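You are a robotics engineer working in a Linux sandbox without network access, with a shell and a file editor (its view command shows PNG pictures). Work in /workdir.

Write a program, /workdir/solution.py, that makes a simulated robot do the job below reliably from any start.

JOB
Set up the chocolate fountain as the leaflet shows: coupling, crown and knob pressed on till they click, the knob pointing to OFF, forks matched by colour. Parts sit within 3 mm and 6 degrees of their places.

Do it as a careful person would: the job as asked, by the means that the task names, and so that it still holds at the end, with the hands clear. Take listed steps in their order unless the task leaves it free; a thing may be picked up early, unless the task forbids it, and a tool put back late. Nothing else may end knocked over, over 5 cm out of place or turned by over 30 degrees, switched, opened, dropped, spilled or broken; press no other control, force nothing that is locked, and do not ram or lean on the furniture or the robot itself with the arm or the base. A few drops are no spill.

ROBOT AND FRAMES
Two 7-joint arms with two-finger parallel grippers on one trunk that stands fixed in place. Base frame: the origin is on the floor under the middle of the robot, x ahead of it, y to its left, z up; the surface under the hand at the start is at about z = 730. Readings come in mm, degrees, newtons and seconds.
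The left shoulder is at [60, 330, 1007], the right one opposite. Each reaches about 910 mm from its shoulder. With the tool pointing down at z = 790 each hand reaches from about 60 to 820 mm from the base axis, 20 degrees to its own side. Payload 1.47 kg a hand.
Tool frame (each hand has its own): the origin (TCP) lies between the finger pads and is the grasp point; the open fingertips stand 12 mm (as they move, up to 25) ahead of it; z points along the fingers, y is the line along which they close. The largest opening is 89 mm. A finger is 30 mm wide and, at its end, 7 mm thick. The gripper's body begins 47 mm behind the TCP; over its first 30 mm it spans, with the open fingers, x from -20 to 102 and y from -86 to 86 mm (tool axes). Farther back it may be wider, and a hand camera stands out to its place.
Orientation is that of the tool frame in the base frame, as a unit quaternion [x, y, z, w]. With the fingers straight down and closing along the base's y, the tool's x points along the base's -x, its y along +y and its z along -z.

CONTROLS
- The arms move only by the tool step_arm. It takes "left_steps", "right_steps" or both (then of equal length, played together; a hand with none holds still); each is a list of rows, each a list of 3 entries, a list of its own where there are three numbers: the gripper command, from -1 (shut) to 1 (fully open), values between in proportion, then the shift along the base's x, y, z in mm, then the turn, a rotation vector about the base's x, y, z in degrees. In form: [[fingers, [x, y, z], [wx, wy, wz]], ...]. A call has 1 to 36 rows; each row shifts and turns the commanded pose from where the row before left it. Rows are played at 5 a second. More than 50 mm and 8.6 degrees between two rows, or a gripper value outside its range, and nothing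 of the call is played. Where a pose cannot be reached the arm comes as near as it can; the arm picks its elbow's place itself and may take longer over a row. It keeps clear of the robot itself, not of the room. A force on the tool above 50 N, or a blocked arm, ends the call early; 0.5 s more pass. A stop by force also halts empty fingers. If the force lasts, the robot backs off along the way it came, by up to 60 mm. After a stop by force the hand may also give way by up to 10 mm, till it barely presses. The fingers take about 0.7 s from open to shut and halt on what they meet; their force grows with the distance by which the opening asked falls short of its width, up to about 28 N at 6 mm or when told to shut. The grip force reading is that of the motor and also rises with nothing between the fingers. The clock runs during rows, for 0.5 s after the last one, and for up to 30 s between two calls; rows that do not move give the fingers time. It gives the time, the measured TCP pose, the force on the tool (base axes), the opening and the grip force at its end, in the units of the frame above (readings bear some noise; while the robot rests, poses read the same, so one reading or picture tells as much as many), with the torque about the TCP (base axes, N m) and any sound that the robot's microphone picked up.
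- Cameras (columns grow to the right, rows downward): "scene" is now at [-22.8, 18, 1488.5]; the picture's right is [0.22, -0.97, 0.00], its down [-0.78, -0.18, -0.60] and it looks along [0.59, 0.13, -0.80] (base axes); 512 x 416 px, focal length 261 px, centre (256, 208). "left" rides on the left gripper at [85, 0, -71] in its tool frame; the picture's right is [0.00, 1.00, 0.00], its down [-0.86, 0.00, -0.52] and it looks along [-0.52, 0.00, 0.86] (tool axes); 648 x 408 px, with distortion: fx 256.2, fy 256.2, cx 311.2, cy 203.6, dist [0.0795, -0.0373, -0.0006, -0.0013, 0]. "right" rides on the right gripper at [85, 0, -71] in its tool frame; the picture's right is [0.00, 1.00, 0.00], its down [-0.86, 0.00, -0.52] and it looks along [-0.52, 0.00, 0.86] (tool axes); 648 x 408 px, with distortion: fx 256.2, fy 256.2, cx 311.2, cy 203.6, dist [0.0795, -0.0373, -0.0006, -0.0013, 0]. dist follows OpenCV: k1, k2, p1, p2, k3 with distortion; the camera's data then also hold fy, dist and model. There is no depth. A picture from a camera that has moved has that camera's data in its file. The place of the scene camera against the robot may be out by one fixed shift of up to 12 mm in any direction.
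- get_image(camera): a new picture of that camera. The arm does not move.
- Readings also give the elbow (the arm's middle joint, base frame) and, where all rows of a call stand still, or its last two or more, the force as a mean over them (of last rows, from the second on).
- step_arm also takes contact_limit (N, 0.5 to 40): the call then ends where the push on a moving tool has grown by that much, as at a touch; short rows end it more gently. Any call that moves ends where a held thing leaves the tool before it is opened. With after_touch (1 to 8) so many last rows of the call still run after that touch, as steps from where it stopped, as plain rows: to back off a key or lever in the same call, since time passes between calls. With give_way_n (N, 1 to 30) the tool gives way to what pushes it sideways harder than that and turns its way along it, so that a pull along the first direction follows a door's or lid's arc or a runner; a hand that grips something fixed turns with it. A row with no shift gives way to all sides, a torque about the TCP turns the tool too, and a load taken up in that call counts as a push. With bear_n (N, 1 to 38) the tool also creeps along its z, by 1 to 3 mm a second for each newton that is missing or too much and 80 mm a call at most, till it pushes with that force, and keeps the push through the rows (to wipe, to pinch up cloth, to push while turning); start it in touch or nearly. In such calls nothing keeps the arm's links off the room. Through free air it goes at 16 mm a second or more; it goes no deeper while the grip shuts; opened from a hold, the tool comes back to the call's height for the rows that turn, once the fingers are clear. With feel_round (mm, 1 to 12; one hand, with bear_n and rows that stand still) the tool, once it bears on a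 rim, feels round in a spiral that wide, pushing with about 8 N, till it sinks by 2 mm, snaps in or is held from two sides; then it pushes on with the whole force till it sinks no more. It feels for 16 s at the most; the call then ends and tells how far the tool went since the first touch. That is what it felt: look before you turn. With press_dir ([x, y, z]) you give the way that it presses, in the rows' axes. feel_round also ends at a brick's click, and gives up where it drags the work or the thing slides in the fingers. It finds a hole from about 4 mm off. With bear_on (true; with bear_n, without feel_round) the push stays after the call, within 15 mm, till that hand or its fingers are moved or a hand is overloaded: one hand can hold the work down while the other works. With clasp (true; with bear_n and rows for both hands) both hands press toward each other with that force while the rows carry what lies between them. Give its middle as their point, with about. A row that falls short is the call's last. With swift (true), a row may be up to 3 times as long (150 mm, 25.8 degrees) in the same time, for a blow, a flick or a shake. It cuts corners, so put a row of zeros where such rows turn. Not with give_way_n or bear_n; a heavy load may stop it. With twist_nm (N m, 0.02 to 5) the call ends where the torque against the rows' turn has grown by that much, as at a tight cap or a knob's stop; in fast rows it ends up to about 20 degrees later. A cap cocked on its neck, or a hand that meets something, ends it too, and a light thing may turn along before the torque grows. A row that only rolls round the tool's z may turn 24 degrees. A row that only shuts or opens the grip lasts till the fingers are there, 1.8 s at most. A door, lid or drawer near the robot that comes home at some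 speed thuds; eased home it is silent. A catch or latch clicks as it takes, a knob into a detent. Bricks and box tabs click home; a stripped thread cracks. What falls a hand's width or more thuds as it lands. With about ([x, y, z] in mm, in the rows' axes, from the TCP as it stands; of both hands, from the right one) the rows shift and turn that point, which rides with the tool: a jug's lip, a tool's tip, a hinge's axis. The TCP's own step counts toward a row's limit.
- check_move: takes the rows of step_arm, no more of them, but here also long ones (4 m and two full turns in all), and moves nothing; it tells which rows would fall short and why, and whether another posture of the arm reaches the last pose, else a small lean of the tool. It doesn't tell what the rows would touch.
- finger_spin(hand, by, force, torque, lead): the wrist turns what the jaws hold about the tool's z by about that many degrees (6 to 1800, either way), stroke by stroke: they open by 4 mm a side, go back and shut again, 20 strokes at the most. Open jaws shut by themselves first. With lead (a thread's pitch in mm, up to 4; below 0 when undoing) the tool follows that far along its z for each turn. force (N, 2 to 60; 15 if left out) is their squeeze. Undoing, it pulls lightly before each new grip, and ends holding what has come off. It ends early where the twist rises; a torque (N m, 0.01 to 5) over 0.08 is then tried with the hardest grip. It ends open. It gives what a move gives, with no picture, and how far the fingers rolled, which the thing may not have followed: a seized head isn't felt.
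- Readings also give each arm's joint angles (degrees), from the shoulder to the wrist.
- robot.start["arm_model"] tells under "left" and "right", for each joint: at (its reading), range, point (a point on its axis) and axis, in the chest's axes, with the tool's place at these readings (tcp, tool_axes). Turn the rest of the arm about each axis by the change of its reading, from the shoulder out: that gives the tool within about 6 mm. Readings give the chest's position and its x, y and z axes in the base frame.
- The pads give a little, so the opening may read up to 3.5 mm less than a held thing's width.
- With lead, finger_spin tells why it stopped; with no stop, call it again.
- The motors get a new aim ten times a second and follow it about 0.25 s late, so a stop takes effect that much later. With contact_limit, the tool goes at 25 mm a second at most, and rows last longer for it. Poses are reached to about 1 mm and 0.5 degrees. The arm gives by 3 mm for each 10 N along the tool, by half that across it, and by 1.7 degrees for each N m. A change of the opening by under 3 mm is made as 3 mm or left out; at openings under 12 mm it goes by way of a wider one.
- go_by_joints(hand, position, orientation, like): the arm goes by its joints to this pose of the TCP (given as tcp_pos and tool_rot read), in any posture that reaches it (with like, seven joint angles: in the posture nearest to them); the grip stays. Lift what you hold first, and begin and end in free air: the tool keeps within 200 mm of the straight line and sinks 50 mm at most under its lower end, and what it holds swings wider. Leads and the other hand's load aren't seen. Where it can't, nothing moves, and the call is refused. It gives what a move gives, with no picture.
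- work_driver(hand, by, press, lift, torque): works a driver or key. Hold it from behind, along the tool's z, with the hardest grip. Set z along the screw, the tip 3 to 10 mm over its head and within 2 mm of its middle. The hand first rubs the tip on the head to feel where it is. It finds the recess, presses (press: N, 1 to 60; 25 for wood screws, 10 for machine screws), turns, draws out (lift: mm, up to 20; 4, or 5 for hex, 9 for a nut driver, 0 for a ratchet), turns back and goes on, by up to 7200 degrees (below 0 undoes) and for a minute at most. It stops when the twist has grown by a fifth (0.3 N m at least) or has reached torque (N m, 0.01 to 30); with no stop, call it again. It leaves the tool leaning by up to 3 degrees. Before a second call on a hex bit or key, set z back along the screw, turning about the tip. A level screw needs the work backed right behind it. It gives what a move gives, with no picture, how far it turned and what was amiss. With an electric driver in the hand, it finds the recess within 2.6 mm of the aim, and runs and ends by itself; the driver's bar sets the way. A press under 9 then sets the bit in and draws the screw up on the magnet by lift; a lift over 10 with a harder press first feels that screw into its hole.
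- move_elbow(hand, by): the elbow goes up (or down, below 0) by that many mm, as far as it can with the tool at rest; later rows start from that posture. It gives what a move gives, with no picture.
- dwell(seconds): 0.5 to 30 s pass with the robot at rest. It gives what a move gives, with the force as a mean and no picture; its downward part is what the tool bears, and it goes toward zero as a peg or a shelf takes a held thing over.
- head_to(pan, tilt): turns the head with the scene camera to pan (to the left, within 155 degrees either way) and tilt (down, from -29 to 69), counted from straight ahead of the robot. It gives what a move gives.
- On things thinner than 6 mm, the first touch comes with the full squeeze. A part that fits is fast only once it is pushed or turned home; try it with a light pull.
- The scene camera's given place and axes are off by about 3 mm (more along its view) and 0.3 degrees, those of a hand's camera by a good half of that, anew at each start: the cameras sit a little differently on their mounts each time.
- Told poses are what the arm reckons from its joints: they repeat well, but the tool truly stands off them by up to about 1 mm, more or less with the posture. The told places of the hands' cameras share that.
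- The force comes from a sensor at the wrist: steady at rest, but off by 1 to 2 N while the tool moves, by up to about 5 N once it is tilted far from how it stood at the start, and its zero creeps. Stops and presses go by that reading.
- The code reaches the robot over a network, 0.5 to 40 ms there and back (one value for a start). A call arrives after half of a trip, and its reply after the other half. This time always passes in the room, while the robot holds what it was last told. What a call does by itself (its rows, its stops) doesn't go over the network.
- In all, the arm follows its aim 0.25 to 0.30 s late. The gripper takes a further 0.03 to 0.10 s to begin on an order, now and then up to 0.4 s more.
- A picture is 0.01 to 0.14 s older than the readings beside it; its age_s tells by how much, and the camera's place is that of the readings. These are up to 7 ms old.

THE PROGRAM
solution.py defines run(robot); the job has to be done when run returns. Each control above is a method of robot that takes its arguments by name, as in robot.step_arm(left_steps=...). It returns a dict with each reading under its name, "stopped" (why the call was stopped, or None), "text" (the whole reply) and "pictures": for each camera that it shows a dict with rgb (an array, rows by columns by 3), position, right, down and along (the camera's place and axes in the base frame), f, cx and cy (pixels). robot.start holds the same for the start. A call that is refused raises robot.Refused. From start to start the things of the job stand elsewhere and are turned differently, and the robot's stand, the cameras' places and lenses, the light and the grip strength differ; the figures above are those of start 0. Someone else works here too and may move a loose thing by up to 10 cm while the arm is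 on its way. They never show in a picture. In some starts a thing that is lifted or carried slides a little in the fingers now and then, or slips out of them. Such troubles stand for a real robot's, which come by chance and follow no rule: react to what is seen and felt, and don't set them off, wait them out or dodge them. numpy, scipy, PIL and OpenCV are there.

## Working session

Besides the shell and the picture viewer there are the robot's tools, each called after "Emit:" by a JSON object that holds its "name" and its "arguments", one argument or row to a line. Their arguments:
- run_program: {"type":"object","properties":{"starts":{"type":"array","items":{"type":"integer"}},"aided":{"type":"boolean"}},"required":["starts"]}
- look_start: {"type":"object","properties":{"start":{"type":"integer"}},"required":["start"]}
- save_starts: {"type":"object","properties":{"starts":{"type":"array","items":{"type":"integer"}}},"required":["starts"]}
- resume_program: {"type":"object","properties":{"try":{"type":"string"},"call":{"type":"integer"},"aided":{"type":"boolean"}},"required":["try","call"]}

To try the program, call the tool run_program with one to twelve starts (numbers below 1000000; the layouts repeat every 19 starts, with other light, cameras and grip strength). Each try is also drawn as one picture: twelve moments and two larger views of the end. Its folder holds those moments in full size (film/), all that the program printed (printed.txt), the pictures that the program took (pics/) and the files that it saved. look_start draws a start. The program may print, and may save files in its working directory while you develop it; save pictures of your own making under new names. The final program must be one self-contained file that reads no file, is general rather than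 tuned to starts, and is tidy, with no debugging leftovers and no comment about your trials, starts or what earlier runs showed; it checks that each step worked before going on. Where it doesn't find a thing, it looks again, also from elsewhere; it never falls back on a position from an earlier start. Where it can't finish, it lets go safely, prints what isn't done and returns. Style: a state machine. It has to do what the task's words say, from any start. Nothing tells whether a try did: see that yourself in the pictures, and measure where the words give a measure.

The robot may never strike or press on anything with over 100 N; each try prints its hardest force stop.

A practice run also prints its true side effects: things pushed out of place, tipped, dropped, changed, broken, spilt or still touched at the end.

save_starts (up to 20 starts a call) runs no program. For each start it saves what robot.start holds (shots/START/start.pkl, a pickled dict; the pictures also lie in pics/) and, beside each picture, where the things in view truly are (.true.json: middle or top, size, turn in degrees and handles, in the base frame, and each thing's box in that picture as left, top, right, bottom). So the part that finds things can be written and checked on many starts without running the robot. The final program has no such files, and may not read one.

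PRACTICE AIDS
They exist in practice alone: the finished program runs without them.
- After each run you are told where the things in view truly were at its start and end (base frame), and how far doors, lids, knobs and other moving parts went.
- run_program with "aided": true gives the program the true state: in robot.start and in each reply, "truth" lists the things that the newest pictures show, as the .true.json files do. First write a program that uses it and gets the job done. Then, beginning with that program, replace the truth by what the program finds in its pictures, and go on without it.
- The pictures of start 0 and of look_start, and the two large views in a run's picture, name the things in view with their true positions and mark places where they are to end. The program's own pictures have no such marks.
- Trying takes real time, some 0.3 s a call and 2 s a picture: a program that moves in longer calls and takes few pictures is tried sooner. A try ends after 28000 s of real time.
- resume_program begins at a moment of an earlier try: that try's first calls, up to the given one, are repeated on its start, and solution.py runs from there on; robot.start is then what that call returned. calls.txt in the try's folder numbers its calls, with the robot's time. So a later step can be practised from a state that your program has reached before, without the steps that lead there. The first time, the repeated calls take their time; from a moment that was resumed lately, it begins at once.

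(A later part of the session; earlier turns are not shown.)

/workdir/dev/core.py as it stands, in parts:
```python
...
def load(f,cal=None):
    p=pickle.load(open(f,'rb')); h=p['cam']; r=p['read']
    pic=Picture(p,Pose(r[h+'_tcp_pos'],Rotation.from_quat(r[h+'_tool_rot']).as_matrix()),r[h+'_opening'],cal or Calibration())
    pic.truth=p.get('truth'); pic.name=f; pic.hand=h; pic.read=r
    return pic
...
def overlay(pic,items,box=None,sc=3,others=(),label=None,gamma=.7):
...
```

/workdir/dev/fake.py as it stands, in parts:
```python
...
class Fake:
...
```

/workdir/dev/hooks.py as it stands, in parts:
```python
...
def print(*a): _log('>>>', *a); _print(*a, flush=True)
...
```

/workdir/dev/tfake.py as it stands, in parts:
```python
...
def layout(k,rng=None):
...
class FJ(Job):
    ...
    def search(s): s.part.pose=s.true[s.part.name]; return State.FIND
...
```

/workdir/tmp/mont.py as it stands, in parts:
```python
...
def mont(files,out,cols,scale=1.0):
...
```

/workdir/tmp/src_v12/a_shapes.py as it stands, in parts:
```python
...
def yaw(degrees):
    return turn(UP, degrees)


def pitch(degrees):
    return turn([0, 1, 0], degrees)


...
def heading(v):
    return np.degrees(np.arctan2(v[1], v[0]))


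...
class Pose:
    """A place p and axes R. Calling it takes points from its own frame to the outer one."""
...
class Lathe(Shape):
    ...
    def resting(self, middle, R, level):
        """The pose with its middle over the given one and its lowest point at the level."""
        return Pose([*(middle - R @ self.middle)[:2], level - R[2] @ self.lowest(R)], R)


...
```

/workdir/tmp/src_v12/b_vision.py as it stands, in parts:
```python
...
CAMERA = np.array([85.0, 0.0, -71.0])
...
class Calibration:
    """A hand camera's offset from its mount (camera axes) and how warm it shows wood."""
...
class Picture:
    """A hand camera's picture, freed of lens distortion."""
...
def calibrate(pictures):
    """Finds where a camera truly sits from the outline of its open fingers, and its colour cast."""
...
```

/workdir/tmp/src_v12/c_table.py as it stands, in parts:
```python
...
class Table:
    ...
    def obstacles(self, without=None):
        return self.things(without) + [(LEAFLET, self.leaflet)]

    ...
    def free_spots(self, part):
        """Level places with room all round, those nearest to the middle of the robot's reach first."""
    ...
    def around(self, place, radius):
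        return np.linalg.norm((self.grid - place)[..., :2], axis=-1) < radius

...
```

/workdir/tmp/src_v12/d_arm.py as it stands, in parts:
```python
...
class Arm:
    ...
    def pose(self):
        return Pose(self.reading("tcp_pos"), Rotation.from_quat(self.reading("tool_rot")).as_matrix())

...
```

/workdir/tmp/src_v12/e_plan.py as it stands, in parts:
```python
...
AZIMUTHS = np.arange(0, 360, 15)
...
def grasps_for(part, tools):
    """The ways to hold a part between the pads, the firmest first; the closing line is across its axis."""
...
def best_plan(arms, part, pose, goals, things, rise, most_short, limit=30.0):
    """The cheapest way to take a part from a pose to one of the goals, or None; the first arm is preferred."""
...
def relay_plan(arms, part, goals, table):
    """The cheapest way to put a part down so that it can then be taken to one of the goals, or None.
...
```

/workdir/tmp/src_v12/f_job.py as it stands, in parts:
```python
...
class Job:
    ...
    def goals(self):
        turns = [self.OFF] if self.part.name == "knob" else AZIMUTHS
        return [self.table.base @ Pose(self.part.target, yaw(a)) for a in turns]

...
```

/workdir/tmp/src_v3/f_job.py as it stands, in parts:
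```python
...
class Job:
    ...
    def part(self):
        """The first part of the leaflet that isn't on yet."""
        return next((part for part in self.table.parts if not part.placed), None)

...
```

Emit:
{"name": "run_program", "arguments": {
  "starts": [48,50,52,54,55,58,65]
}}

```text
start 48: the program ran to its end; ended at 828 s after 450 calls; force stops 0; side effects: none; picture: runs/030_start48/film.png
truly, at the start (base frame, mm): fountain base middle [523.0, 57.0, 766.0], turned -92.0 degrees; fountain basin middle [563.0, 379.0, 759.0], turned 176.0 degrees; fountain auger middle [550.0, -340.0, 796.0], turned -90.0 degrees; fountain tower middle [585.0, -406.0, 793.0], turned 109.0 degrees; large tier middle [635.0, -190.0, 753.0], turned -90.0 degrees; middle tier middle [502.0, -180.0, 753.0], turned -90.0 degrees; small tier middle [456.0, -350.0, 753.0], turned -78.0 degrees; cup of raspberries middle [402.0, 478.0, 761.0], turned -6.0 degrees; cup of marshmallows middle [375.0, 393.0, 757.0], turned 167.0 degrees; fondue fork middle [679.0, 342.0, 801.0], turned -90.0 degrees; fondue fork middle [679.0, 454.0, 801.0], turned -90.0 degrees; fondue fork middle [679.0, 286.0, 801.0], turned -90.0 degrees; fondue fork middle [679.0, 398.0, 801.0], turned -90.0 degrees; drive coupling middle [385.0, -76.0, 740.0], turned 156.0 degrees; fountain crown middle [538.0, -265.0, 749.0], turned -90.0 degrees; control knob middle [403.0, -246.0, 749.0], turned 57.0 degrees
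truly, at the end (base frame, mm): fountain base middle [522.0, 57.0, 766.0], turned -92.0 degrees; fountain basin middle [545.0, 56.0, 809.0], turned 174.0 degrees; fountain auger middle [545.0, 57.0, 860.0], turned -92.0 degrees; fountain tower middle [546.0, 57.0, 857.0], turned 107.0 degrees; large tier middle [545.0, 57.0, 840.0], turned -92.0 degrees; middle tier middle [545.0, 56.0, 868.0], turned -92.0 degrees; small tier middle [546.0, 57.0, 896.0], turned -80.0 degrees; cup of raspberries middle [486.0, 172.0, 760.0], turned 25.0 degrees; cup of marshmallows middle [479.0, -55.0, 760.0], turned 150.0 degrees; fondue fork middle [560.0, 185.0, 810.0], turned -92.0 degrees; fondue fork middle [596.0, 151.0, 810.0], turned -108.0 degrees; fondue fork middle [592.0, -42.0, 810.0], turned -92.0 degrees; fondue fork middle [551.0, -74.0, 811.0], turned -92.0 degrees; fountain crown middle [546.0, 57.0, 921.0], turned -92.0 degrees; control knob middle [452.0, 59.0, 759.0], turned -92.0 degrees; basin board middle [550.0, 370.0, 755.0], turned -90.0 degrees
The fountain is set up.

start 50: the program ran to its end; ended at 822 s after 459 calls; force stops 0; side effects: none; picture: runs/030_start50/film.png
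truly, at the start (base frame, mm): fountain base middle [569.0, 159.0, 766.0], turned -95.0 degrees; fountain basin middle [576.0, 415.0, 759.0], turned -92.0 degrees; fountain auger middle [550.0, -240.0, 796.0], turned -90.0 degrees; fountain tower middle [825.0, -256.0, 753.0], turned 152.0 degrees; large tier middle [635.0, -90.0, 753.0], turned -90.0 degrees; middle tier middle [502.0, -80.0, 753.0], turned -90.0 degrees; small tier middle [450.0, -306.0, 749.0], turned -143.0 degrees; cup of raspberries middle [618.0, 628.0, 751.0], turned -2.0 degrees; cup of marshmallows middle [445.0, 383.0, 761.0], turned -104.0 degrees; fondue fork middle [679.0, 442.0, 801.0], turned -90.0 degrees; fondue fork middle [679.0, 554.0, 801.0], turned -90.0 degrees; fondue fork middle [679.0, 386.0, 801.0], turned -90.0 degrees; fondue fork middle [679.0, 498.0, 801.0], turned -90.0 degrees; drive coupling middle [396.0, 12.0, 740.0], turned 179.0 degrees; fountain crown middle [538.0, -165.0, 749.0], turned -90.0 degrees; control knob middle [382.0, -83.0, 744.0], turned -49.0 degrees
truly, at the end (base frame, mm): fountain base middle [569.0, 159.0, 766.0], turned -95.0 degrees; fountain basin middle [591.0, 157.0, 809.0], turned -97.0 degrees; fountain auger middle [591.0, 157.0, 860.0], turned -80.0 degrees; fountain tower middle [590.0, 158.0, 857.0], turned 24.0 degrees; large tier middle [591.0, 158.0, 840.0], turned -95.0 degrees; middle tier middle [591.0, 158.0, 868.0], turned -95.0 degrees; small tier middle [591.0, 157.0, 896.0], turned -162.0 degrees; cup of raspberries middle [538.0, 275.0, 760.0], turned -22.0 degrees; cup of marshmallows middle [520.0, 49.0, 760.0], turned -169.0 degrees; fondue fork middle [616.0, 285.0, 811.0], turned -95.0 degrees; fondue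 fork middle [651.0, 249.0, 810.0], turned -110.0 degrees; fondue fork middle [633.0, 58.0, 810.0], turned -96.0 degrees; fondue fork middle [590.0, 28.0, 811.0], turned -94.0 degrees; fountain crown middle [590.0, 158.0, 921.0], turned -95.0 degrees; control knob middle [498.0, 165.0, 759.0], turned -95.0 degrees; basin board middle [550.0, 470.0, 755.0], turned -90.0 degrees
The fountain is set up.

start 52: the program ran to its end; ended at 943 s after 501 calls; force stops 0; side effects: none; picture: runs/030_start52/film.png
truly, at the start (base frame, mm): fountain base middle [642.0, 208.0, 766.0], turned -87.0 degrees; fountain basin middle [611.0, 500.0, 759.0], turned -90.0 degrees; fountain auger middle [600.0, -190.0, 796.0], turned -90.0 degrees; fountain tower middle [820.0, -322.0, 753.0], turned 33.0 degrees; large tier middle [685.0, -40.0, 753.0], turned -90.0 degrees; middle tier middle [552.0, -30.0, 753.0], turned -90.0 degrees; small tier middle [618.0, -270.0, 743.0], turned 90.0 degrees; cup of raspberries middle [598.0, 633.0, 761.0], turned 139.0 degrees; cup of marshmallows middle [453.0, 447.0, 761.0], turned -134.0 degrees; fondue fork middle [729.0, 503.0, 801.0], turned -90.0 degrees; fondue fork middle [728.0, 615.0, 801.0], turned -90.0 degrees; fondue fork middle [729.0, 447.0, 801.0], turned -90.0 degrees; fondue fork middle [728.0, 559.0, 801.0], turned -90.0 degrees; drive coupling middle [460.0, -12.0, 750.0], turned 105.0 degrees; fountain crown middle [624.0, -137.0, 749.0], turned 173.0 degrees; control knob middle [423.0, -64.0, 739.0], turned 180.0 degrees
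truly, at the end (base frame, mm): fountain base middle [642.0, 208.0, 766.0], turned -87.0 degrees; fountain basin middle [665.0, 209.0, 809.0], turned -87.0 degrees; fountain auger middle [665.0, 209.0, 860.0], turned -88.0 degrees; fountain tower middle [665.0, 209.0, 857.0], turned 44.0 degrees; large tier middle [664.0, 210.0, 840.0], turned -87.0 degrees; middle tier middle [664.0, 210.0, 868.0], turned -87.0 degrees; small tier middle [665.0, 210.0, 896.0], turned 108.0 degrees; cup of raspberries middle [597.0, 319.0, 760.0], turned 126.0 degrees; cup of marshmallows middle [608.0, 91.0, 760.0], turned -131.0 degrees; fondue fork middle [668.0, 339.0, 810.0], turned -87.0 degrees; fondue fork middle [712.0, 307.0, 810.0], turned -117.0 degrees; fondue fork middle [722.0, 116.0, 810.0], turned -86.0 degrees; fondue fork middle [686.0, 80.0, 810.0], turned -86.0 degrees; fountain crown middle [665.0, 209.0, 921.0], turned 176.0 degrees; control knob middle [572.0, 204.0, 759.0], turned -87.0 degrees; basin board middle [599.0, 529.0, 755.0], turned -90.0 degrees
The fountain is set up.

start 54: the program ran to its end; ended at 893 s after 489 calls; force stops 0; side effects: none; picture: runs/030_start54/film.png
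truly, at the start (base frame, mm): fountain base middle [497.0, 160.0, 766.0], turned -95.0 degrees; fountain basin middle [462.0, 440.0, 759.0], turned -90.0 degrees; fountain auger middle [450.0, -240.0, 796.0], turned -90.0 degrees; fountain tower middle [535.0, -307.0, 793.0], turned -37.0 degrees; large tier middle [535.0, -90.0, 753.0], turned -90.0 degrees; middle tier middle [402.0, -80.0, 753.0], turned -90.0 degrees; small tier middle [354.0, -292.0, 750.0], turned 34.0 degrees; cup of raspberries middle [365.0, 622.0, 751.0], turned 22.0 degrees; cup of marshmallows middle [285.0, 434.0, 759.0], turned -117.0 degrees; fondue fork middle [579.0, 442.0, 801.0], turned -90.0 degrees; fondue fork middle [579.0, 554.0, 801.0], turned -90.0 degrees; fondue fork middle [579.0, 386.0, 801.0], turned -90.0 degrees; fondue fork middle [579.0, 498.0, 801.0], turned -90.0 degrees; drive coupling middle [277.0, -34.0, 740.0], turned -133.0 degrees; fountain crown middle [438.0, -165.0, 749.0], turned -90.0 degrees; control knob middle [328.0, -125.0, 749.0], turned -90.0 degrees
truly, at the end (base frame, mm): fountain base middle [497.0, 160.0, 766.0], turned -95.0 degrees; fountain basin middle [520.0, 158.0, 809.0], turned -95.0 degrees; fountain auger middle [520.0, 158.0, 860.0], turned -79.0 degrees; fountain tower middle [521.0, 158.0, 857.0], turned -43.0 degrees; large tier middle [520.0, 158.0, 840.0], turned -95.0 degrees; middle tier middle [521.0, 158.0, 868.0], turned -95.0 degrees; small tier middle [521.0, 158.0, 896.0], turned 59.0 degrees; cup of raspberries middle [467.0, 276.0, 760.0], turned -28.0 degrees; cup of marshmallows middle [449.0, 50.0, 760.0], turned 175.0 degrees; fondue fork middle [544.0, 287.0, 810.0], turned -94.0 degrees; fondue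 fork middle [575.0, 249.0, 810.0], turned -110.0 degrees; fondue fork middle [564.0, 58.0, 810.0], turned -94.0 degrees; fondue fork middle [522.0, 26.0, 811.0], turned -95.0 degrees; fountain crown middle [521.0, 158.0, 921.0], turned -95.0 degrees; control knob middle [427.0, 166.0, 759.0], turned -95.0 degrees; basin board middle [450.0, 470.0, 755.0], turned -90.0 degrees
The fountain is set up.

start 55: the program ran to its end; ended at 1334 s after 573 calls; force stops 0; side effects: none; picture: runs/030_start55/film.png
truly, at the start (base frame, mm): fountain base middle [512.0, 168.0, 766.0], turned -89.0 degrees; fountain basin middle [562.0, 440.0, 759.0], turned -90.0 degrees; fountain auger middle [550.0, -240.0, 796.0], turned -90.0 degrees; fountain tower middle [739.0, -274.0, 793.0], turned 58.0 degrees; large tier middle [635.0, -90.0, 753.0], turned -90.0 degrees; middle tier middle [502.0, -80.0, 753.0], turned -90.0 degrees; small tier middle [398.0, -197.0, 753.0], turned 94.0 degrees; cup of raspberries middle [420.0, 454.0, 761.0], turned -24.0 degrees; cup of marshmallows middle [575.0, 583.0, 761.0], turned -61.0 degrees; fondue fork middle [679.0, 442.0, 801.0], turned -90.0 degrees; fondue fork middle [679.0, 554.0, 801.0], turned -90.0 degrees; fondue fork middle [679.0, 386.0, 801.0], turned -90.0 degrees; fondue fork middle [679.0, 498.0, 801.0], turned -90.0 degrees; drive coupling middle [371.0, -60.0, 739.0], turned 128.0 degrees; fountain crown middle [607.0, -204.0, 749.0], turned 119.0 degrees; control knob middle [428.0, -125.0, 749.0], turned -90.0 degrees
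truly, at the end (base frame, mm): fountain base middle [512.0, 168.0, 766.0], turned -89.0 degrees; fountain basin middle [535.0, 169.0, 809.0], turned -89.0 degrees; fountain tower middle [535.0, 169.0, 857.0], turned 56.0 degrees; large tier middle [535.0, 169.0, 840.0], turned -93.0 degrees; middle tier middle [535.0, 168.0, 868.0], turned -89.0 degrees; small tier middle [535.0, 169.0, 896.0], turned 95.0 degrees; cup of raspberries middle [420.0, 454.0, 761.0], turned -24.0 degrees; cup of marshmallows middle [575.0, 583.0, 761.0], turned -61.0 degrees; fondue fork middle [679.0, 442.0, 801.0], turned -90.0 degrees; fondue fork middle [679.0, 554.0, 801.0], turned -90.0 degrees; fondue fork middle [679.0, 498.0, 801.0], turned -90.0 degrees; fountain crown middle [510.0, 5.0, 751.0], turned -15.0 degrees; control knob middle [441.0, 167.0, 759.0], turned -90.0 degrees; basin board middle [550.0, 470.0, 755.0], turned -90.0 degrees; jar of coconut middle [455.0, -750.0, 763.0], turned -96.0 degrees; box of cocoa middle [570.0, -745.0, 761.0], turned -96.0 degrees
crown: stopped in row 9 (left hand): the held thing left the tool; the commanded pose is now the measured one
crown: no grasp leads to its place
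crown: no grasp leads to its place
crown: no grasp leads to its place
crown: no grasp leads to its place
crown: no grasp leads to its place
crown: no grasp leads to its place
crown: no grasp leads to its place
crown: no grasp leads to its place
crown: no grasp leads to its place
crown: no grasp leads to its place
crown: no grasp leads to its place
crown: no grasp leads to its place
crown: no grasp leads to its place
Not done: crown, raspberries, marshmallows, green fork, blue fork, yellow fork, red fork

start 58: the program ran to its end; ended at 853 s after 474 calls; force stops 0; side effects: none; picture: runs/030_start58/film.png
truly, at the start (base frame, mm): fountain base middle [506.0, 111.0, 766.0], turned -84.0 degrees; fountain basin middle [562.0, 390.0, 759.0], turned -90.0 degrees; fountain auger middle [550.0, -290.0, 796.0], turned -90.0 degrees; fountain tower middle [713.0, -356.0, 793.0], turned 96.0 degrees; large tier middle [635.0, -140.0, 753.0], turned -90.0 degrees; middle tier middle [502.0, -130.0, 753.0], turned -90.0 degrees; small tier middle [426.0, -258.0, 753.0], turned -19.0 degrees; cup of raspberries middle [427.0, 515.0, 761.0], turned 14.0 degrees; cup of marshmallows middle [655.0, 567.0, 756.0], turned -98.0 degrees; fondue fork middle [679.0, 392.0, 801.0], turned -90.0 degrees; fondue fork middle [679.0, 504.0, 801.0], turned -90.0 degrees; fondue fork middle [679.0, 336.0, 801.0], turned -90.0 degrees; fondue fork middle [679.0, 448.0, 801.0], turned -90.0 degrees; drive coupling middle [358.0, -33.0, 740.0], turned -114.0 degrees; fountain crown middle [538.0, -215.0, 749.0], turned -90.0 degrees; control knob middle [357.0, -158.0, 739.0], turned 164.0 degrees
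truly, at the end (base frame, mm): fountain base middle [506.0, 111.0, 766.0], turned -84.0 degrees; fountain basin middle [529.0, 114.0, 809.0], turned -84.0 degrees; fountain auger middle [529.0, 114.0, 860.0], turned -84.0 degrees; fountain tower middle [529.0, 115.0, 857.0], turned 102.0 degrees; large tier middle [529.0, 116.0, 840.0], turned -84.0 degrees; middle tier middle [529.0, 114.0, 868.0], turned -84.0 degrees; small tier middle [529.0, 114.0, 896.0], turned -27.0 degrees; cup of raspberries middle [454.0, 219.0, 760.0], turned -10.0 degrees; cup of marshmallows middle [480.0, -6.0, 760.0], turned -62.0 degrees; fondue fork middle [525.0, 243.0, 811.0], turned -84.0 degrees; fondue fork middle [569.0, 214.0, 810.0], turned -100.0 degrees; fondue fork middle [590.0, 24.0, 810.0], turned -84.0 degrees; fondue fork middle [556.0, -14.0, 810.0], turned -99.0 degrees; fountain crown middle [529.0, 115.0, 921.0], turned -84.0 degrees; control knob middle [436.0, 104.0, 759.0], turned -84.0 degrees; basin board middle [550.0, 420.0, 755.0], turned -90.0 degrees
coupling: it has moved
The fountain is set up.

start 65: the program ran to its end; ended at 924 s after 498 calls; force stops 0; side effects: none; picture: runs/030_start65/film.png
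truly, at the start (base frame, mm): fountain base middle [530.0, 119.0, 766.0], turned -96.0 degrees; fountain basin middle [512.0, 390.0, 759.0], turned -90.0 degrees; fountain auger middle [500.0, -290.0, 796.0], turned -90.0 degrees; fountain tower middle [586.0, -375.0, 793.0], turned -27.0 degrees; large tier middle [585.0, -140.0, 753.0], turned -90.0 degrees; middle tier middle [452.0, -130.0, 753.0], turned -90.0 degrees; small tier middle [347.0, -288.0, 753.0], turned -67.0 degrees; cup of raspberries middle [711.0, 504.0, 751.0], turned -9.0 degrees; cup of marshmallows middle [324.0, 289.0, 757.0], turned -169.0 degrees; fondue fork middle [629.0, 392.0, 801.0], turned -90.0 degrees; fondue fork middle [629.0, 504.0, 801.0], turned -90.0 degrees; fondue fork middle [629.0, 336.0, 801.0], turned -90.0 degrees; fondue fork middle [629.0, 448.0, 801.0], turned -90.0 degrees; drive coupling middle [320.0, -109.0, 740.0], turned 125.0 degrees; fountain crown middle [439.0, -257.0, 749.0], turned -78.0 degrees; control knob middle [321.0, -159.0, 739.0], turned -32.0 degrees
truly, at the end (base frame, mm): fountain base middle [530.0, 119.0, 766.0], turned -96.0 degrees; fountain basin middle [553.0, 117.0, 809.0], turned -96.0 degrees; fountain auger middle [552.0, 117.0, 860.0], turned -96.0 degrees; fountain tower middle [552.0, 117.0, 857.0], turned -17.0 degrees; large tier middle [552.0, 117.0, 840.0], turned -81.0 degrees; middle tier middle [553.0, 117.0, 868.0], turned -96.0 degrees; small tier middle [553.0, 118.0, 896.0], turned -58.0 degrees; cup of raspberries middle [503.0, 238.0, 760.0], turned -84.0 degrees; cup of marshmallows middle [479.0, 11.0, 760.0], turned 170.0 degrees; fondue fork middle [578.0, 244.0, 811.0], turned -96.0 degrees; fondue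 fork middle [610.0, 207.0, 811.0], turned -111.0 degrees; fondue fork middle [589.0, 16.0, 810.0], turned -96.0 degrees; fondue fork middle [548.0, -13.0, 810.0], turned -96.0 degrees; fountain crown middle [552.0, 117.0, 921.0], turned -85.0 degrees; control knob middle [460.0, 127.0, 759.0], turned -96.0 degrees; basin board middle [500.0, 420.0, 755.0], turned -90.0 degrees
raspberries: stopped in row 6 (left hand): the held thing left the tool; the commanded pose is now the measured one
The fountain is set up.
```

```bash
cd /workdir; md5sum solution.py; ls runs/030_start55/pics | wc -l; ls runs/030_start55/pics | tail -8; tail -5 runs/030_start55/calls.txt; grep -n get_image runs/030_start55/calls.txt | sed -n 55,90p | tr '\n' ';'
```

```text
e63d05c0fd65265eb771eac148248b05  solution.py
354
618_right.json
618_right.png
620_right.json
620_right.png
622_right.json
622_right.png
624_right.json
624_right.png
569 1298.2 s get_image
570 1299.6 s step_arm
571 1299.6 s get_image
572 1333.4 s step_arm
573 1334.3 s go_by_joints
223:223 445.0 s get_image;225:225 447.8 s get_image;227:227 449.3 s get_image;232:232 462.0 s get_image;239:239 473.3 s get_image;241:241 475.1 s get_image;249:249 494.1 s get_image;251:251 497.7 s get_image;253:253 499.1 s get_image;258:258 510.2 s get_image;265:265 523.5 s get_image;267:267 525.2 s get_image;274:274 539.5 s get_image;277:277 544.1 s get_image;279:279 545.5 s get_image;282:282 548.1 s get_image;292:292 563.2 s get_image;294:294 564.8 s get_image;296:296 566.5 s get_image;298:298 568.1 s get_image;303:303 579.4 s get_image;307:307 585.4 s get_image;313:313 597.5 s get_image;315:315 599.6 s get_image;318:318 632.9 s get_image;322:322 638.9 s get_image;324:324 640.9 s get_image;326:326 643.0 s get_image;337:337 687.0 s get_image;339:339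 689.0 s get_image;341:341 691.0 s get_image;343:343 693.6 s get_image;345:345 695.6 s get_image;347:347 697.6 s get_image;350:350 702.5 s get_image;352:352 704.5 s get_image;
```

View /workdir/runs/030_start55/film.png

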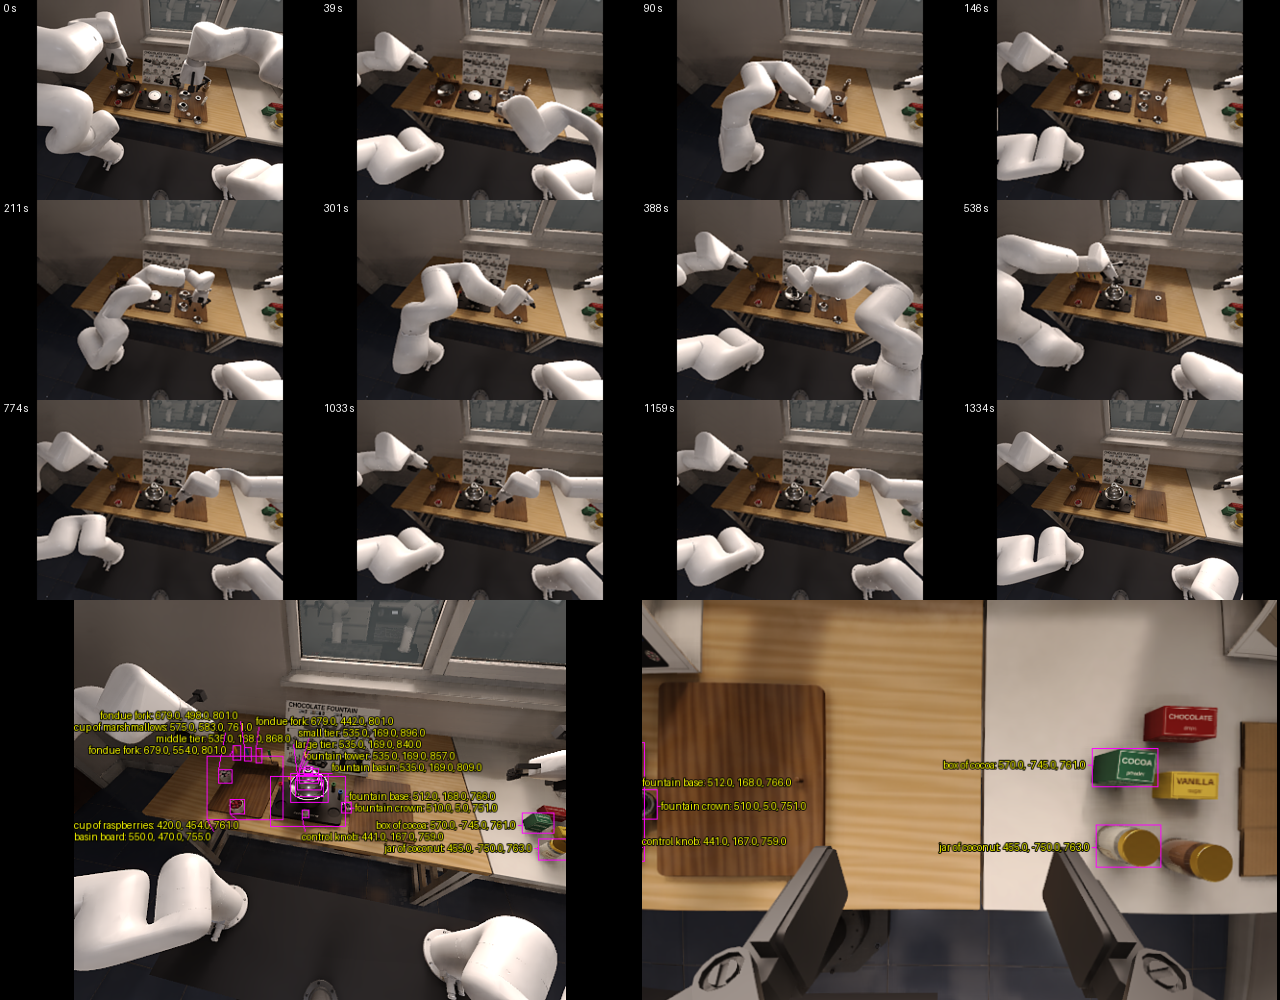

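```bash
cd /workdir; python3 - <<'E'
import glob,json,cv2,numpy as np
fs=sorted(glob.glob('runs/030_start55/pics/*.png'))[-4:]
print(json.load(open(fs[0][:-4]+'.json')))
ims=[]
for f in fs:
    j=json.load(open(f[:-4]+'.json')); im=cv2.imread(f)
    q=np.array([j['right'],j['down'],j['along']])@(np.array([510,5,751.])-j['position']); u,v=q[:2]/q[2]*j['f']+[j['cx'],j['cy']]
    M=np.array([[4,0,320-4*u],[0,4,240-4*v]]); ims.append(cv2.warpAffine(im,M,(640,480),flags=cv2.INTER_CUBIC))
cv2.imwrite('tmp/a.png',np.vstack([np.hstack(ims[:2]),np.hstack(ims[2:])]))
E
cat dev/core.py | head -40; ls dev
```

```text
{'position': [468.3, 61.4, 926.0], 'right': [0.5987, -0.8009, -0.0016], 'down': [-0.8009, -0.5987, -0.0001], 'along': [-0.0009, 0.0014, -1.0], 'f': 256.2, 'cx': 311.2, 'cy': 203.6, 'fy': 256.2, 'dist': [0.0795, -0.0373, -0.0006, -0.0013, 0], 'model': 'radial', 'age_s': 0.028}
# loads the source modules into one namespace, plus dev helpers
import os,pickle,sys,glob,json,time
_d=os.path.dirname(os.path.abspath(__file__))
for _f in sorted(glob.glob(_d+'/../src/*.py')): exec(compile(open(_f).read(),_f,'exec'))
sys.path.insert(0,_d+'/../tmp'); from mont import mont
np.set_printoptions(suppress=True,precision=2,linewidth=170)
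def load(f,cal=None):
    p=pickle.load(open(f,'rb')); h=p['cam']; r=p['read']
    pic=Picture(p,Pose(r[h+'_tcp_pos'],Rotation.from_quat(r[h+'_tool_rot']).as_matrix()),r[h+'_opening'],cal or Calibration())
    pic.truth=p.get('truth'); pic.name=f; pic.hand=h; pic.read=r
    return pic
def survey_dir(s): return f'{_d}/../runs/00{6 if s<12 else 7}_start{s}'
def overlay(pic,items,box=None,sc=3,others=(),label=None,gamma=.7):
    uvs=[pic.outline(s,p,others)[1] for s,p in items]; uv=np.vstack(uvs) if uvs else np.zeros((0,2))
    if box is None:
        c=pic.project(items[0][1](items[0][0].middle)); r=items[0][0].reach*256/np.linalg.norm(pic.eye-items[0][1].p)*1.25+6
        box=(c[0]-r,c[1]-r,c[0]+r,c[1]+r); sc=sc*100/r/2
    x0,y0,x1,y1=box
    M=np.array([[sc,0,-x0*sc],[0,sc,-y0*sc]],float)
    im=cv2.warpAffine(pic.rgb[:,:,::-1],M,(int(round((x1-x0)*sc)),int(round((y1-y0)*sc))),flags=cv2.INTER_CUBIC)
    im=np.ascontiguousarray((255*(np.clip(im,0,255)/255.)**gamma).astype(np.uint8))
    for k,uv in enumerate(uvs):
      for u in uv: cv2.circle(im,(int((u[0]-x0)*sc*8),int((u[1]-y0)*sc*8)),7,[(255,0,255),(0,255,0),(255,255,0)][k%3],-1,cv2.LINE_AA,3)
    if label: cv2.putText(im,label,(3,14),0,.45,(0,255,255),1)
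    return im
c0.txt
c1.txt
cals.pkl
cand0.pkl
cand1.pkl
chroma.py
core.py
cupsum.sh
eps.pkl
eps.py
fake.py
fix0.pkl
fix1.pkl
fix10.pkl
fix11.pkl
fix12.pkl
fix13.pkl
fix14.pkl
fix15.pkl
fix16.pkl
fix17.pkl
fix18.pkl
fix2.pkl
fix3.pkl
fix4.pkl
fix5.pkl
fix6.pkl
fix7.pkl
fix8.pkl
fix9.pkl
hooks.py
kin.py
mbase.json
mbase.py
mbase2.json
mbase2.py
meas.py
mfing.py
mfing2.py
o1.txt
o2.txt
opt.py
replay.py
runfake.sh
rz.py
side.py
side2.py
stats.py
t1.py
t1s.py
t2.py
taim.py
taim2.py
tbase.py
tcal.py
tcand.py
tcheck.py
tcup.py
teps.py
tfake.py
tfind.py
tflip.py
thand.py
tly.py
tparts.py
tplan.py
tri.py
tslide.py
tsurvey.py
ttable.py
v1.py
vgrip.py
view.py
```

View /workdir/tmp/a.png

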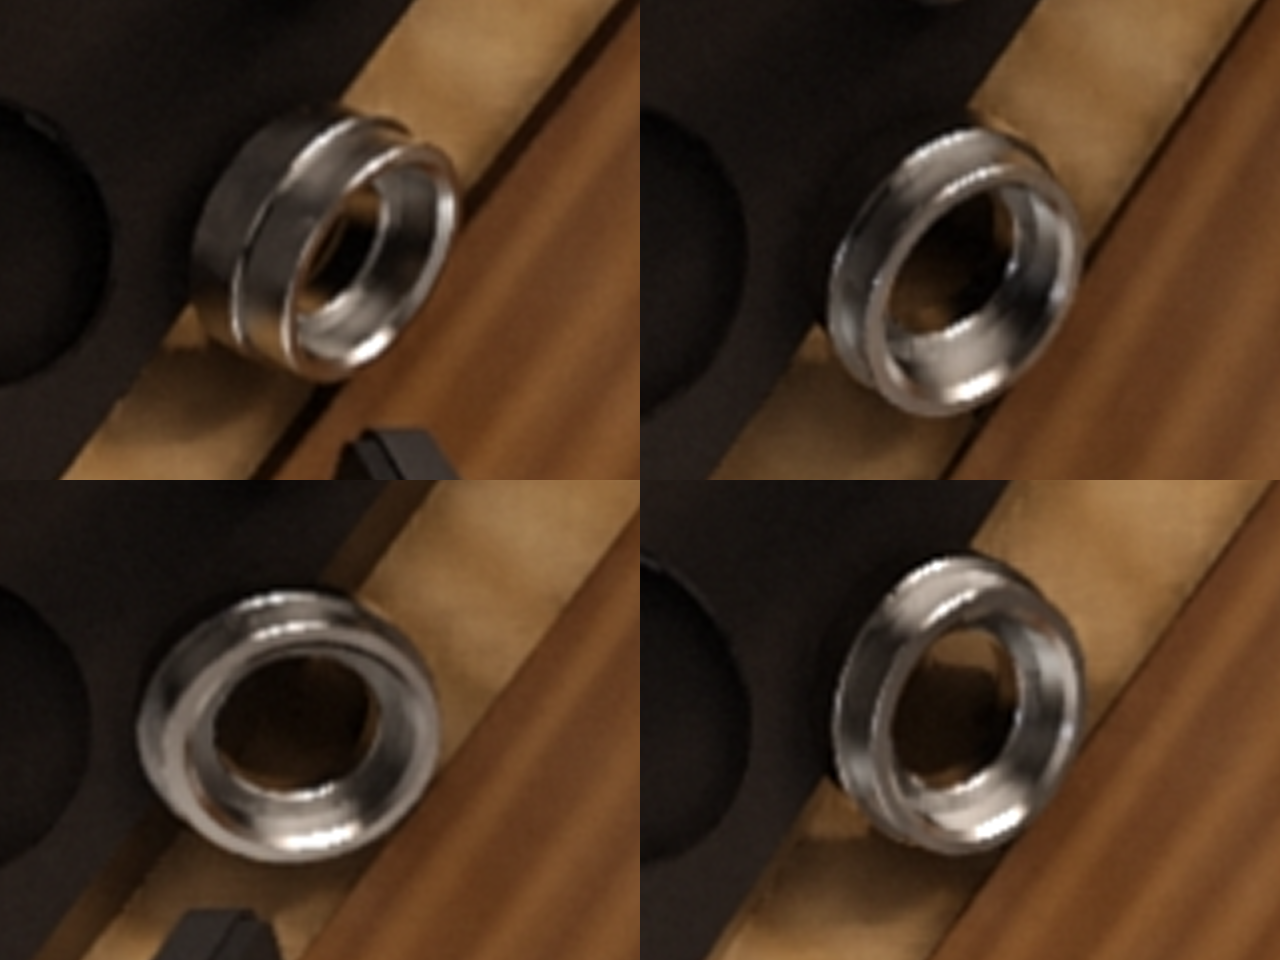

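```bash
cd /workdir/dev; cat tflip.py; echo ------; cat tfake.py; echo ------; cat fake.py | head -70; sed -n 375,560p ../src/b_vision.py | grep -n "def settle" -A32
```

```text
from tfake import *
stub()
def flipped(name,tilt,seed):
    def change(job):
        t=job.table; rng=np.random.default_rng(seed)
        for p in t.parts:
            if p.name==name: job.begin(p); break
            p.pose=t.base@Pose(p.seat); p.placed=True
        spots=t.free_spots(p); s=spots[rng.integers(len(spots))]
        if seed%2: s=np.r_[p.middle[:2],t.floor(p.middle[None])[0]]
        p.pose=p.shape.resting(s,yaw(rng.uniform(0,360))@pitch(tilt if tilt else p.shape.lying_tilts[0]),s[2])
        job.next_part=lambda: State.DONE
    return change
for name,tilt in eval(sys.argv[1]):
    print(name,tilt)
    for k in (0,3,6,9,12,15): play(k,0,flipped(name,tilt,k))
------
# runs the whole job on the kinematic stand-in, with the vision replaced by the layout
import core
from fake import *
def layout(k,rng=None):
    T=json.load(open(f'/workdir/shots/{k}/pics/000_scene.true.json'))['things']; by=lambda n:[t for t in T if t['name']==n]
    tb=Table(); b=by('fountain base')[0]; R=yaw(b['yaw']+90); tb.base=Pose(np.r_[b['centre'][:2],TABLE]+R@[22.5,0,0],R)
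    au=np.array(by('fountain auger')[0]['centre']); F=sorted(by('fondue fork'),key=lambda t:t['centre'][1]); dy=np.mean([f['centre'][1] for f in F]) if len(F)==4 else au[1]+710
    tb.boards=[(FORK_BOARD,Pose([au[0],dy,TABLE])),(TIER_BOARD,Pose([au[0],au[1]+95,TABLE]))]
    tb.top[:]=(tb.grid[...,0]>au[0]-212)&(tb.grid[...,1]>au[1]-260)&(tb.grid[...,1]<dy+300)&(tb.grid[...,0]<au[0]+400)
    for p in tb.parts:
        if p.shape is FORK:
            j=['green','red','blue','yellow'].index(p.colour); p.pose=Pose([au[0]+130,dy-84+56*j,740],pitch(2)); p.seat=(*dict(red=TUBES[0],yellow=TUBES[1],green=TUBES[2],blue=TUBES[3])[p.colour],20); continue
        t=by(NAME.get(p.name,p.name)); 
        if not t: t=[dict(centre=[au[0]-150,au[1]-100,740],tilt=0,yaw=0)]; print('(no',p.name,')')
        t=t[0]; c=np.array(t['centre'],float); az=rng.uniform(0,360) if rng else t['yaw']
        if t['tilt']>60: R=yaw(az)@pitch(min(p.shape.lying_tilts,key=lambda a:abs(a-t['tilt'])))
        elif t['tilt']>3:
            n=min(tb.boards,key=lambda b:np.linalg.norm(b[1].p-c)); d=(c-n[1].p)[:2]/n[0].members[0][0].half[:2]; d=np.sign(d)*(np.abs(d)==np.abs(d).max()); R=yaw(heading(d))@pitch(t['tilt'])@yaw(az)
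        else: R=yaw(az)
        p.pose=p.shape.resting(c,R,TABLE if 3<t['tilt']<=60 else tb.floor(c[None])[0])
    return tb
def shuffle(tb,rng):
    for p in tb.parts:
        if p.shape is FORK or p.name in('auger',) or 3<p.pose.tilt<60: continue
        for _ in range(20):
            c=p.pose(p.shape.middle)+yaw(rng.uniform(0,360))[0]*rng.uniform(30,100); rs=p.shape.reach if p.pose.tilt>60 else p.shape.radius
            fl=tb.floor(c+corners([-rs,rs],[-rs,rs],[0])); i,j=((c[:2]-tb.AREA[0])/GRID).astype(int)
            if np.ptp(fl) or fl[0]>745 or not tb.top[i-8,j]: continue
            P=p.shape.resting(c,yaw(rng.uniform(0,360))@p.pose.R,fl[0]); pts=P(p.shape.rims[0])+UP*2
            if min(s.distance(q.local(pts)).min() for s,q in tb.obstacles(p) if s not in(TIER_BOARD,FORK_BOARD))>12 and c[0]<tb.boards[0][1].p[0]+110-rs or c[1]<tb.boards[1][1].p[1]-150 and p.name=='tower': p.pose=P; break
class FJ(Job):
    def survey(s):
        s.use(None)
        for arm in s.arms: arm.grip(OPEN); arm.rise(1070); arm.swing_home([arm.home],[])
        for p in s.table.parts: p.pose=p.pose or s.true[p.name]
        s.table.doubtful=False
        return State.FIND
    def search(s): s.part.pose=s.true[s.part.name]; return State.FIND
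    def take(s):
        s.rb.width=0; g=Arm.grip
        def grip(a,o): s.rb.width=s.plan.grasp.width-1 if o==0 else 0; g(a,o)
        Arm.grip=grip; s.log+=[f'{s.part.name[:3]}:{s.plan.arm.side[0]}{s.plan.cost:.0f}'+('' if s.goal else '*')+('ASIDE' if s.aside else 'PARK' if s.part.host else '')]*int(s.plan.cost>7 or s.aside or bool(s.part.host))
        try: return super().take()
        finally: Arm.grip=g
    def let_go(s):
        s.rb.width=0; super().let_go(); s.true[s.part.name]=s.part.pose
class Pic:
    def __init__(s,tool): s.tool=tool
G=core.__dict__
def stub():
    Arm.look=lambda a:Pic(a.pose)
    G['fit']=lambda shape,pose,*a,**k:pose; G['likeness']=lambda *a:.7; G['in_fingers']=lambda sh,pose,pic:pose; G['along_mark']=lambda sh,pose,pics:pose
    Table.recognise=lambda t,part,pics:(.7,part.pose); Table.refit_base=lambda *a:True; Table.on_seat=lambda t,part,goal,pic:(.7,goal)
def play(k,seed=0,change=None):
    rb=Fake(k); job=FJ(rb); job.rb=rb; job.table=layout(k,np.random.default_rng(seed) if seed else None); job.log=[]
    job.begin(job.table.parts[0])
    if change: change(job)
    elif seed: shuffle(job.table,np.random.default_rng(seed+100*k))
    job.true={p.name:p.pose for p in job.table.parts}; G['print']=lambda *a:job.log.append('<'+' '.join(a)+'>')
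    low=[99,'']
    def watch(h,P,q):
        th=job.table.obstacles(job.part); j=rb.ch[h].forward(q[None])[0][0]; fa=(j[3]+np.linspace(0,1,5)[:,None]*(j[5]-j[3]))[None]
        r=min(clearance(*placed_balls([P],BODY),th)[0],clearance(fa,np.full((1,5),60.),th)[0])
        if r<low[0]: low[:]=r,job.part and job.part.name
    rb.watch=watch; t0=time.time(); job.run(); del G['print']
    print(k,seed,f'{rb.t:.0f}s sw{rb.swings} short{rb.short} gap{low[0]:.0f}@{low[1]} real{time.time()-t0:.0f}',' '.join(job.log).replace('<The fountain is set up.>','OK'),flush=True)
if __name__=='__main__':
    stub()
    for a in sys.argv[1:]: play(*map(int,a.split(':')))
------
# kinematic stand-in for the robot: tests the planning and motion logic offline
from core import *
NAME={'knob':'control knob','coupling':'drive coupling','basin':'fountain basin','auger':'fountain auger','tower':'fountain tower','crown':'fountain crown','raspberries':'cup of raspberries','marshmallows':'cup of marshmallows'}
class Fake:
    class Refused(Exception): pass
    def __init__(s,k,start=None):
        s.start=start or dict(pickle.load(open(f'/workdir/shots/{k}/start.pkl','rb'))); s.t=0; s.swings=0; s.short=0
        chest=Pose(s.start['chest position'],np.array(s.start['chest axes']).T); s.q={}; s.ch={}; s.o={}
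        for h in ('left','right'):
            s.ch[h]=Chain(s.start['arm_model'][h],chest,Pose(s.start[h+'_tcp_pos'],Rotation.from_quat(s.start[h+'_tool_rot']).as_matrix())); s.q[h]=np.array(s.start[h+'_joint angles'],float); s.o[h]=89.
        s.width=0; s.watch=None
    def pose(s,h,q=None):
        _,_,p,R=s.ch[h].forward((s.q[h] if q is None else q)[None]); return Pose(p[0],R[0])
    def reply(s,text='',stopped=None):
        r=dict(text=text,stopped=stopped,time=s.t)
        for h in s.q:
            P=s.pose(h); r[h+'_tcp_pos']=P.p; r[h+'_tool_rot']=Rotation.from_matrix(P.R).as_quat(); r[h+'_joint angles']=s.q[h]; r[h+'_opening']=s.o[h]
        return r
    def sim(s,h,rows,watch=None):
        q=s.q[h].copy(); P=s.pose(h); ch=s.ch[h]; ok=True
        for f,sh,sp in rows:
            N=Pose(P.p+sh,Rotation.from_rotvec(sp,degrees=True).as_matrix()@P.R)
            for X in steps_along([P,N])[1:]+[N]:
                q=np.clip(q+ch.change(q[None],X)[0],*ch.limits.T)
            P=N; A=s.pose(h,q)
            if watch: watch(h,A,q)
            if np.linalg.norm(A.p-P.p)>4 or degrees_apart(A,P)>2.5: ok=False
        return q,ok
    def step_arm(s,left_steps=None,right_steps=None,**o):
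        h='left' if left_steps else 'right'; rows=left_steps or right_steps
        assert 1<=len(rows)<=36 and all(np.linalg.norm(r[1])<=50 and np.linalg.norm(r[2])<=8.6 and -1<=r[0]<=1 for r in rows),rows
        s.q[h],ok=s.sim(h,rows,s.watch); s.t+=len(rows)/5+.5; s.short+=not ok
        s.o[h]=max((rows[-1][0]+1)*44.5,s.width)
        return s.reply('heard: snap' if o.get('contact_limit',0)>13 else '')
    def check_move(s,left_steps=None,right_steps=None):
        h='left' if left_steps else 'right'; rows=left_steps or right_steps
        assert len(rows)<=36
        return dict(text='every row is in reach' if s.sim(h,rows)[1] else 'would fall short')
    def go_by_joints(s,hand,position,orientation,like):
        q=np.array(like,float)+np.random.default_rng(s.swings).normal(0,2,7); P=Pose(position,Rotation.from_quat(orientation).as_matrix())
        for _ in range(5): q=q+s.ch[hand].change(q[None],P)[0]
        s.q[hand]=q; s.swings+=1; s.t+=3; return s.reply()
def set_arm(job,rb,h,q):
    rb.q[h]=np.array(q,float); a=job.arms[h=='right']; a.reply=rb.reply(); return a
def why(ch,q,way,things):
    track=[q[None]]
    for pose in steps_along(way): track.append(track[-1]+ch.change(track[-1],pose))
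    track=np.array(track)[:,0]; sp=np.abs(np.diff(track,axis=0)); m=np.minimum(track-ch.limits[:,0],ch.limits[:,1]-track)
    j=ch.forward(track)[0]; e,w=j[:,3],j[:,5]; fa=e[:,None]+np.linspace(0,1,5)[:,None]*(w-e)[:,None]; room=clearance(fa,np.full(fa.shape[:2],60.),things)
    return f'n{len(track)} speed {sp.max():.0f}@{sp.max(1).argmax()} j{sp.max(0).argmax()+1} margin {m.min():.0f}@{m.min(1).argmin()} j{m.min(0).argmin()+1} room {room.min():.0f}@{room.argmin()} cost {ch.effort(q[None],way,things)[0]:.1f}'
173:def settle(shape, guess, pictures, others, levels):
174-    """Fitted poses near a guess, each with a bonus that is higher if it touches a level or is steady on it."""
175-    middle = guess(shape.middle)
176-    fits = [(0.94, fit(shape, guess, pictures, FREE, others=others))]
177-    tilt = min(0, FORK_LYING if shape is FORK else 180, key=lambda tilt: abs(tilt - guess.tilt))
178-    R = turn_onto(guess.axis, yaw(heading(guess.axis)) @ pitch(tilt)[:, 2]) @ guess.R
179-    bridging = shape is FORK and len(levels) > 1
180-    for level in levels:
181-        touching, steady = shape.resting(middle, guess.R, level), shape.resting(middle, R, level)
182-        if abs(touching(shape.middle) - middle)[2] < 8:
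183-            fits.append((1.0, fit(shape, touching, pictures, FREE, others=others, level=level)))
184-        if abs(steady(shape.middle) - middle)[2] < 12 and abs(tilt - guess.tilt) < 25 and not bridging:
185-            fits.append((1.08, fit(shape, steady, pictures, STANDING, others=others, axes=np.eye(3))))
186-    return fits
```

```bash
cd /workdir/dev; cat > t55.py <<'E'
from tfake import *
t=layout(17)
for p in t.parts:
    if p.name=='crown': part=p; break
    p.pose=t.base@Pose(p.seat); p.placed=True
pics=[]
for f in sorted(glob.glob('/workdir/runs/030_start55/pics/*.png'))[-4:]:
    j=json.load(open(f[:-4]+'.json')); j['rgb']=cv2.imread(f)[:,:,::-1].copy(); A=np.array([j['right'],j['down'],j['along']]).T
    M=np.array([[0,1,0],[-.857,0,-.515],[-.515,0,.857]]).T; R=A@M.T; pics.append(Picture(j,Pose(j['position']-R@CAMERA,R),89,Calibration()))
part.pose=Pose([510,5,745]); r,pose=t.search(part,pics,t.around(np.array([510,5,750]),25)); print(r,pose(part.shape.middle),pose.tilt,heading(pose.axis)); pickle.dump((pose.p,pose.R),open('crown55.pkl','wb'))
part.pose=pose; job=FJ(Fake(17)); job.table=t; job.part=part; things=t.obstacles(part)
print('grasps',[len(grasps_for(part,w)) for w in (upright_tools,sideways_tools,overturned_tools)],part.shape.lying_tilts)
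for tilt in (0,97,180):
    for spot in t.free_spots(part)[:2]:
        for az in (0,90,180,270):
            rest=part.shape.resting(spot,yaw(az)@pitch(tilt),spot[2]); f=best_plan(job.arms,part,pose,[rest@Pose(R=yaw(a)) for a in AZIMUTHS],things,60,6); s=best_plan(job.arms,part,rest,job.goals(),things,part.hover+15,part.most_short)
            print(tilt,spot,az,f and round(f.cost,1),s and round(s.cost,1))
            if tilt!=97: break
E
OMP_NUM_THREADS=1 timeout 550 python3 t55.py
```

```text
0.46469388817185175 [508.76   5.01 755.61] 140.3879113525414 92.28280796305337
grasps [69, 100, 169] [np.float32(75.06859), np.float32(90.0)]
0 [462. -78. 740.] 0 None 1.5
0 [558. -78. 740.] 0 None 1.5
97 [462. -78. 740.] 0 13.3 6.7
97 [462. -78. 740.] 90 13.3 6.7
97 [462. -78. 740.] 180 20.2 5.2
97 [462. -78. 740.] 270 17.0 5.9
97 [558. -78. 740.] 0 13.2 8.0
97 [558. -78. 740.] 90 13.3 9.0
97 [558. -78. 740.] 180 22.7 6.5
97 [558. -78. 740.] 270 16.1 5.8
180 [462. -78. 740.] 0 None None
180 [558. -78. 740.] 0 None None
```

```bash
cd /workdir/dev; cat > t55.py <<'E'
from tfake import *
t=layout(17)
for p in t.parts:
    if p.name=='crown': part=p; break
    p.pose=t.base@Pose(p.seat); p.placed=True
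def load(f,cal):
    j=json.load(open(f[:-4]+'.json')); j['rgb']=cv2.imread(f)[:,:,::-1].copy(); A=np.array([j['right'],j['down'],j['along']]).T
    M=np.array([[0,1,0],[-.857,0,-.515],[-.515,0,.857]]).T; R=A@M.T; return Picture(j,Pose(j['position']-R@CAMERA,R),89,cal)
fs=sorted(glob.glob('/workdir/runs/030_start55/pics/*_right.png')); cal=calibrate([load(f,Calibration()) for f in fs[1:7]]); print(cal)
pics=[load(f,cal) for f in fs[-4:]]
part.pose=Pose([510,5,745]); r,pose=t.search(part,pics,t.around(np.array([510,5,750]),25)); print(r,pose(part.shape.middle),pose.tilt,heading(pose.axis)); pickle.dump((pose.p,pose.R),open('crown55.pkl','wb'))
mont([overlay(p,[(part.shape,pose)]) for p in pics],'/workdir/tmp/a.png',4,1)
part.pose=pose; job=FJ(Fake(17)); job.table=t; job.part=part; things=t.obstacles(part)
t0=time.time(); pl=relay_plan(job.arms,part,job.goals(),t); print(pl and (pl.cost,pl.goal.p,pl.goal.tilt),time.time()-t0)
for tilt in (75,90,100,110,135,180):
    for spot in t.free_spots(part)[:1]:
        for az in (0,90,180,270):
            rest=part.shape.resting(spot,yaw(az)@pitch(tilt),spot[2]); f=best_plan(job.arms,part,pose,[rest@Pose(R=yaw(a)) for a in AZIMUTHS],things,60,6); s=best_plan(job.arms,part,rest,job.goals(),things,part.hover+15,part.most_short)
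            print(tilt,spot,az,f and round(f.cost,1),s and round(s.cost,1))
            if tilt==180: break
E
OMP_NUM_THREADS=1 timeout 550 python3 t55.py
```

```text
Calibration(shift=array([ 0.97, -1.15,  2.35]), warmth=np.float32(0.6590719))
0.5273128718225173 [510.17   4.97 752.49] 139.632051538427 92.55086788815812
None 73.30006527900696
75 [462. -78. 740.] 0 None 4.0
75 [462. -78. 740.] 90 None 4.6
75 [462. -78. 740.] 180 None 5.5
75 [462. -78. 740.] 270 None 3.9
90 [462. -78. 740.] 0 None 5.9
90 [462. -78. 740.] 90 None 5.7
90 [462. -78. 740.] 180 None 4.9
90 [462. -78. 740.] 270 None 5.4
100 [462. -78. 740.] 0 None 7.0
100 [462. -78. 740.] 90 None 7.1
100 [462. -78. 740.] 180 None 5.6
100 [462. -78. 740.] 270 None 6.3
110 [462. -78. 740.] 0 None 9.1
110 [462. -78. 740.] 90 None 8.6
110 [462. -78. 740.] 180 None 7.6
110 [462. -78. 740.] 270 None 7.6
135 [462. -78. 740.] 0 None None
135 [462. -78. 740.] 90 None None
135 [462. -78. 740.] 180 None None
135 [462. -78. 740.] 270 None None
180 [462. -78. 740.] 0 None None
```

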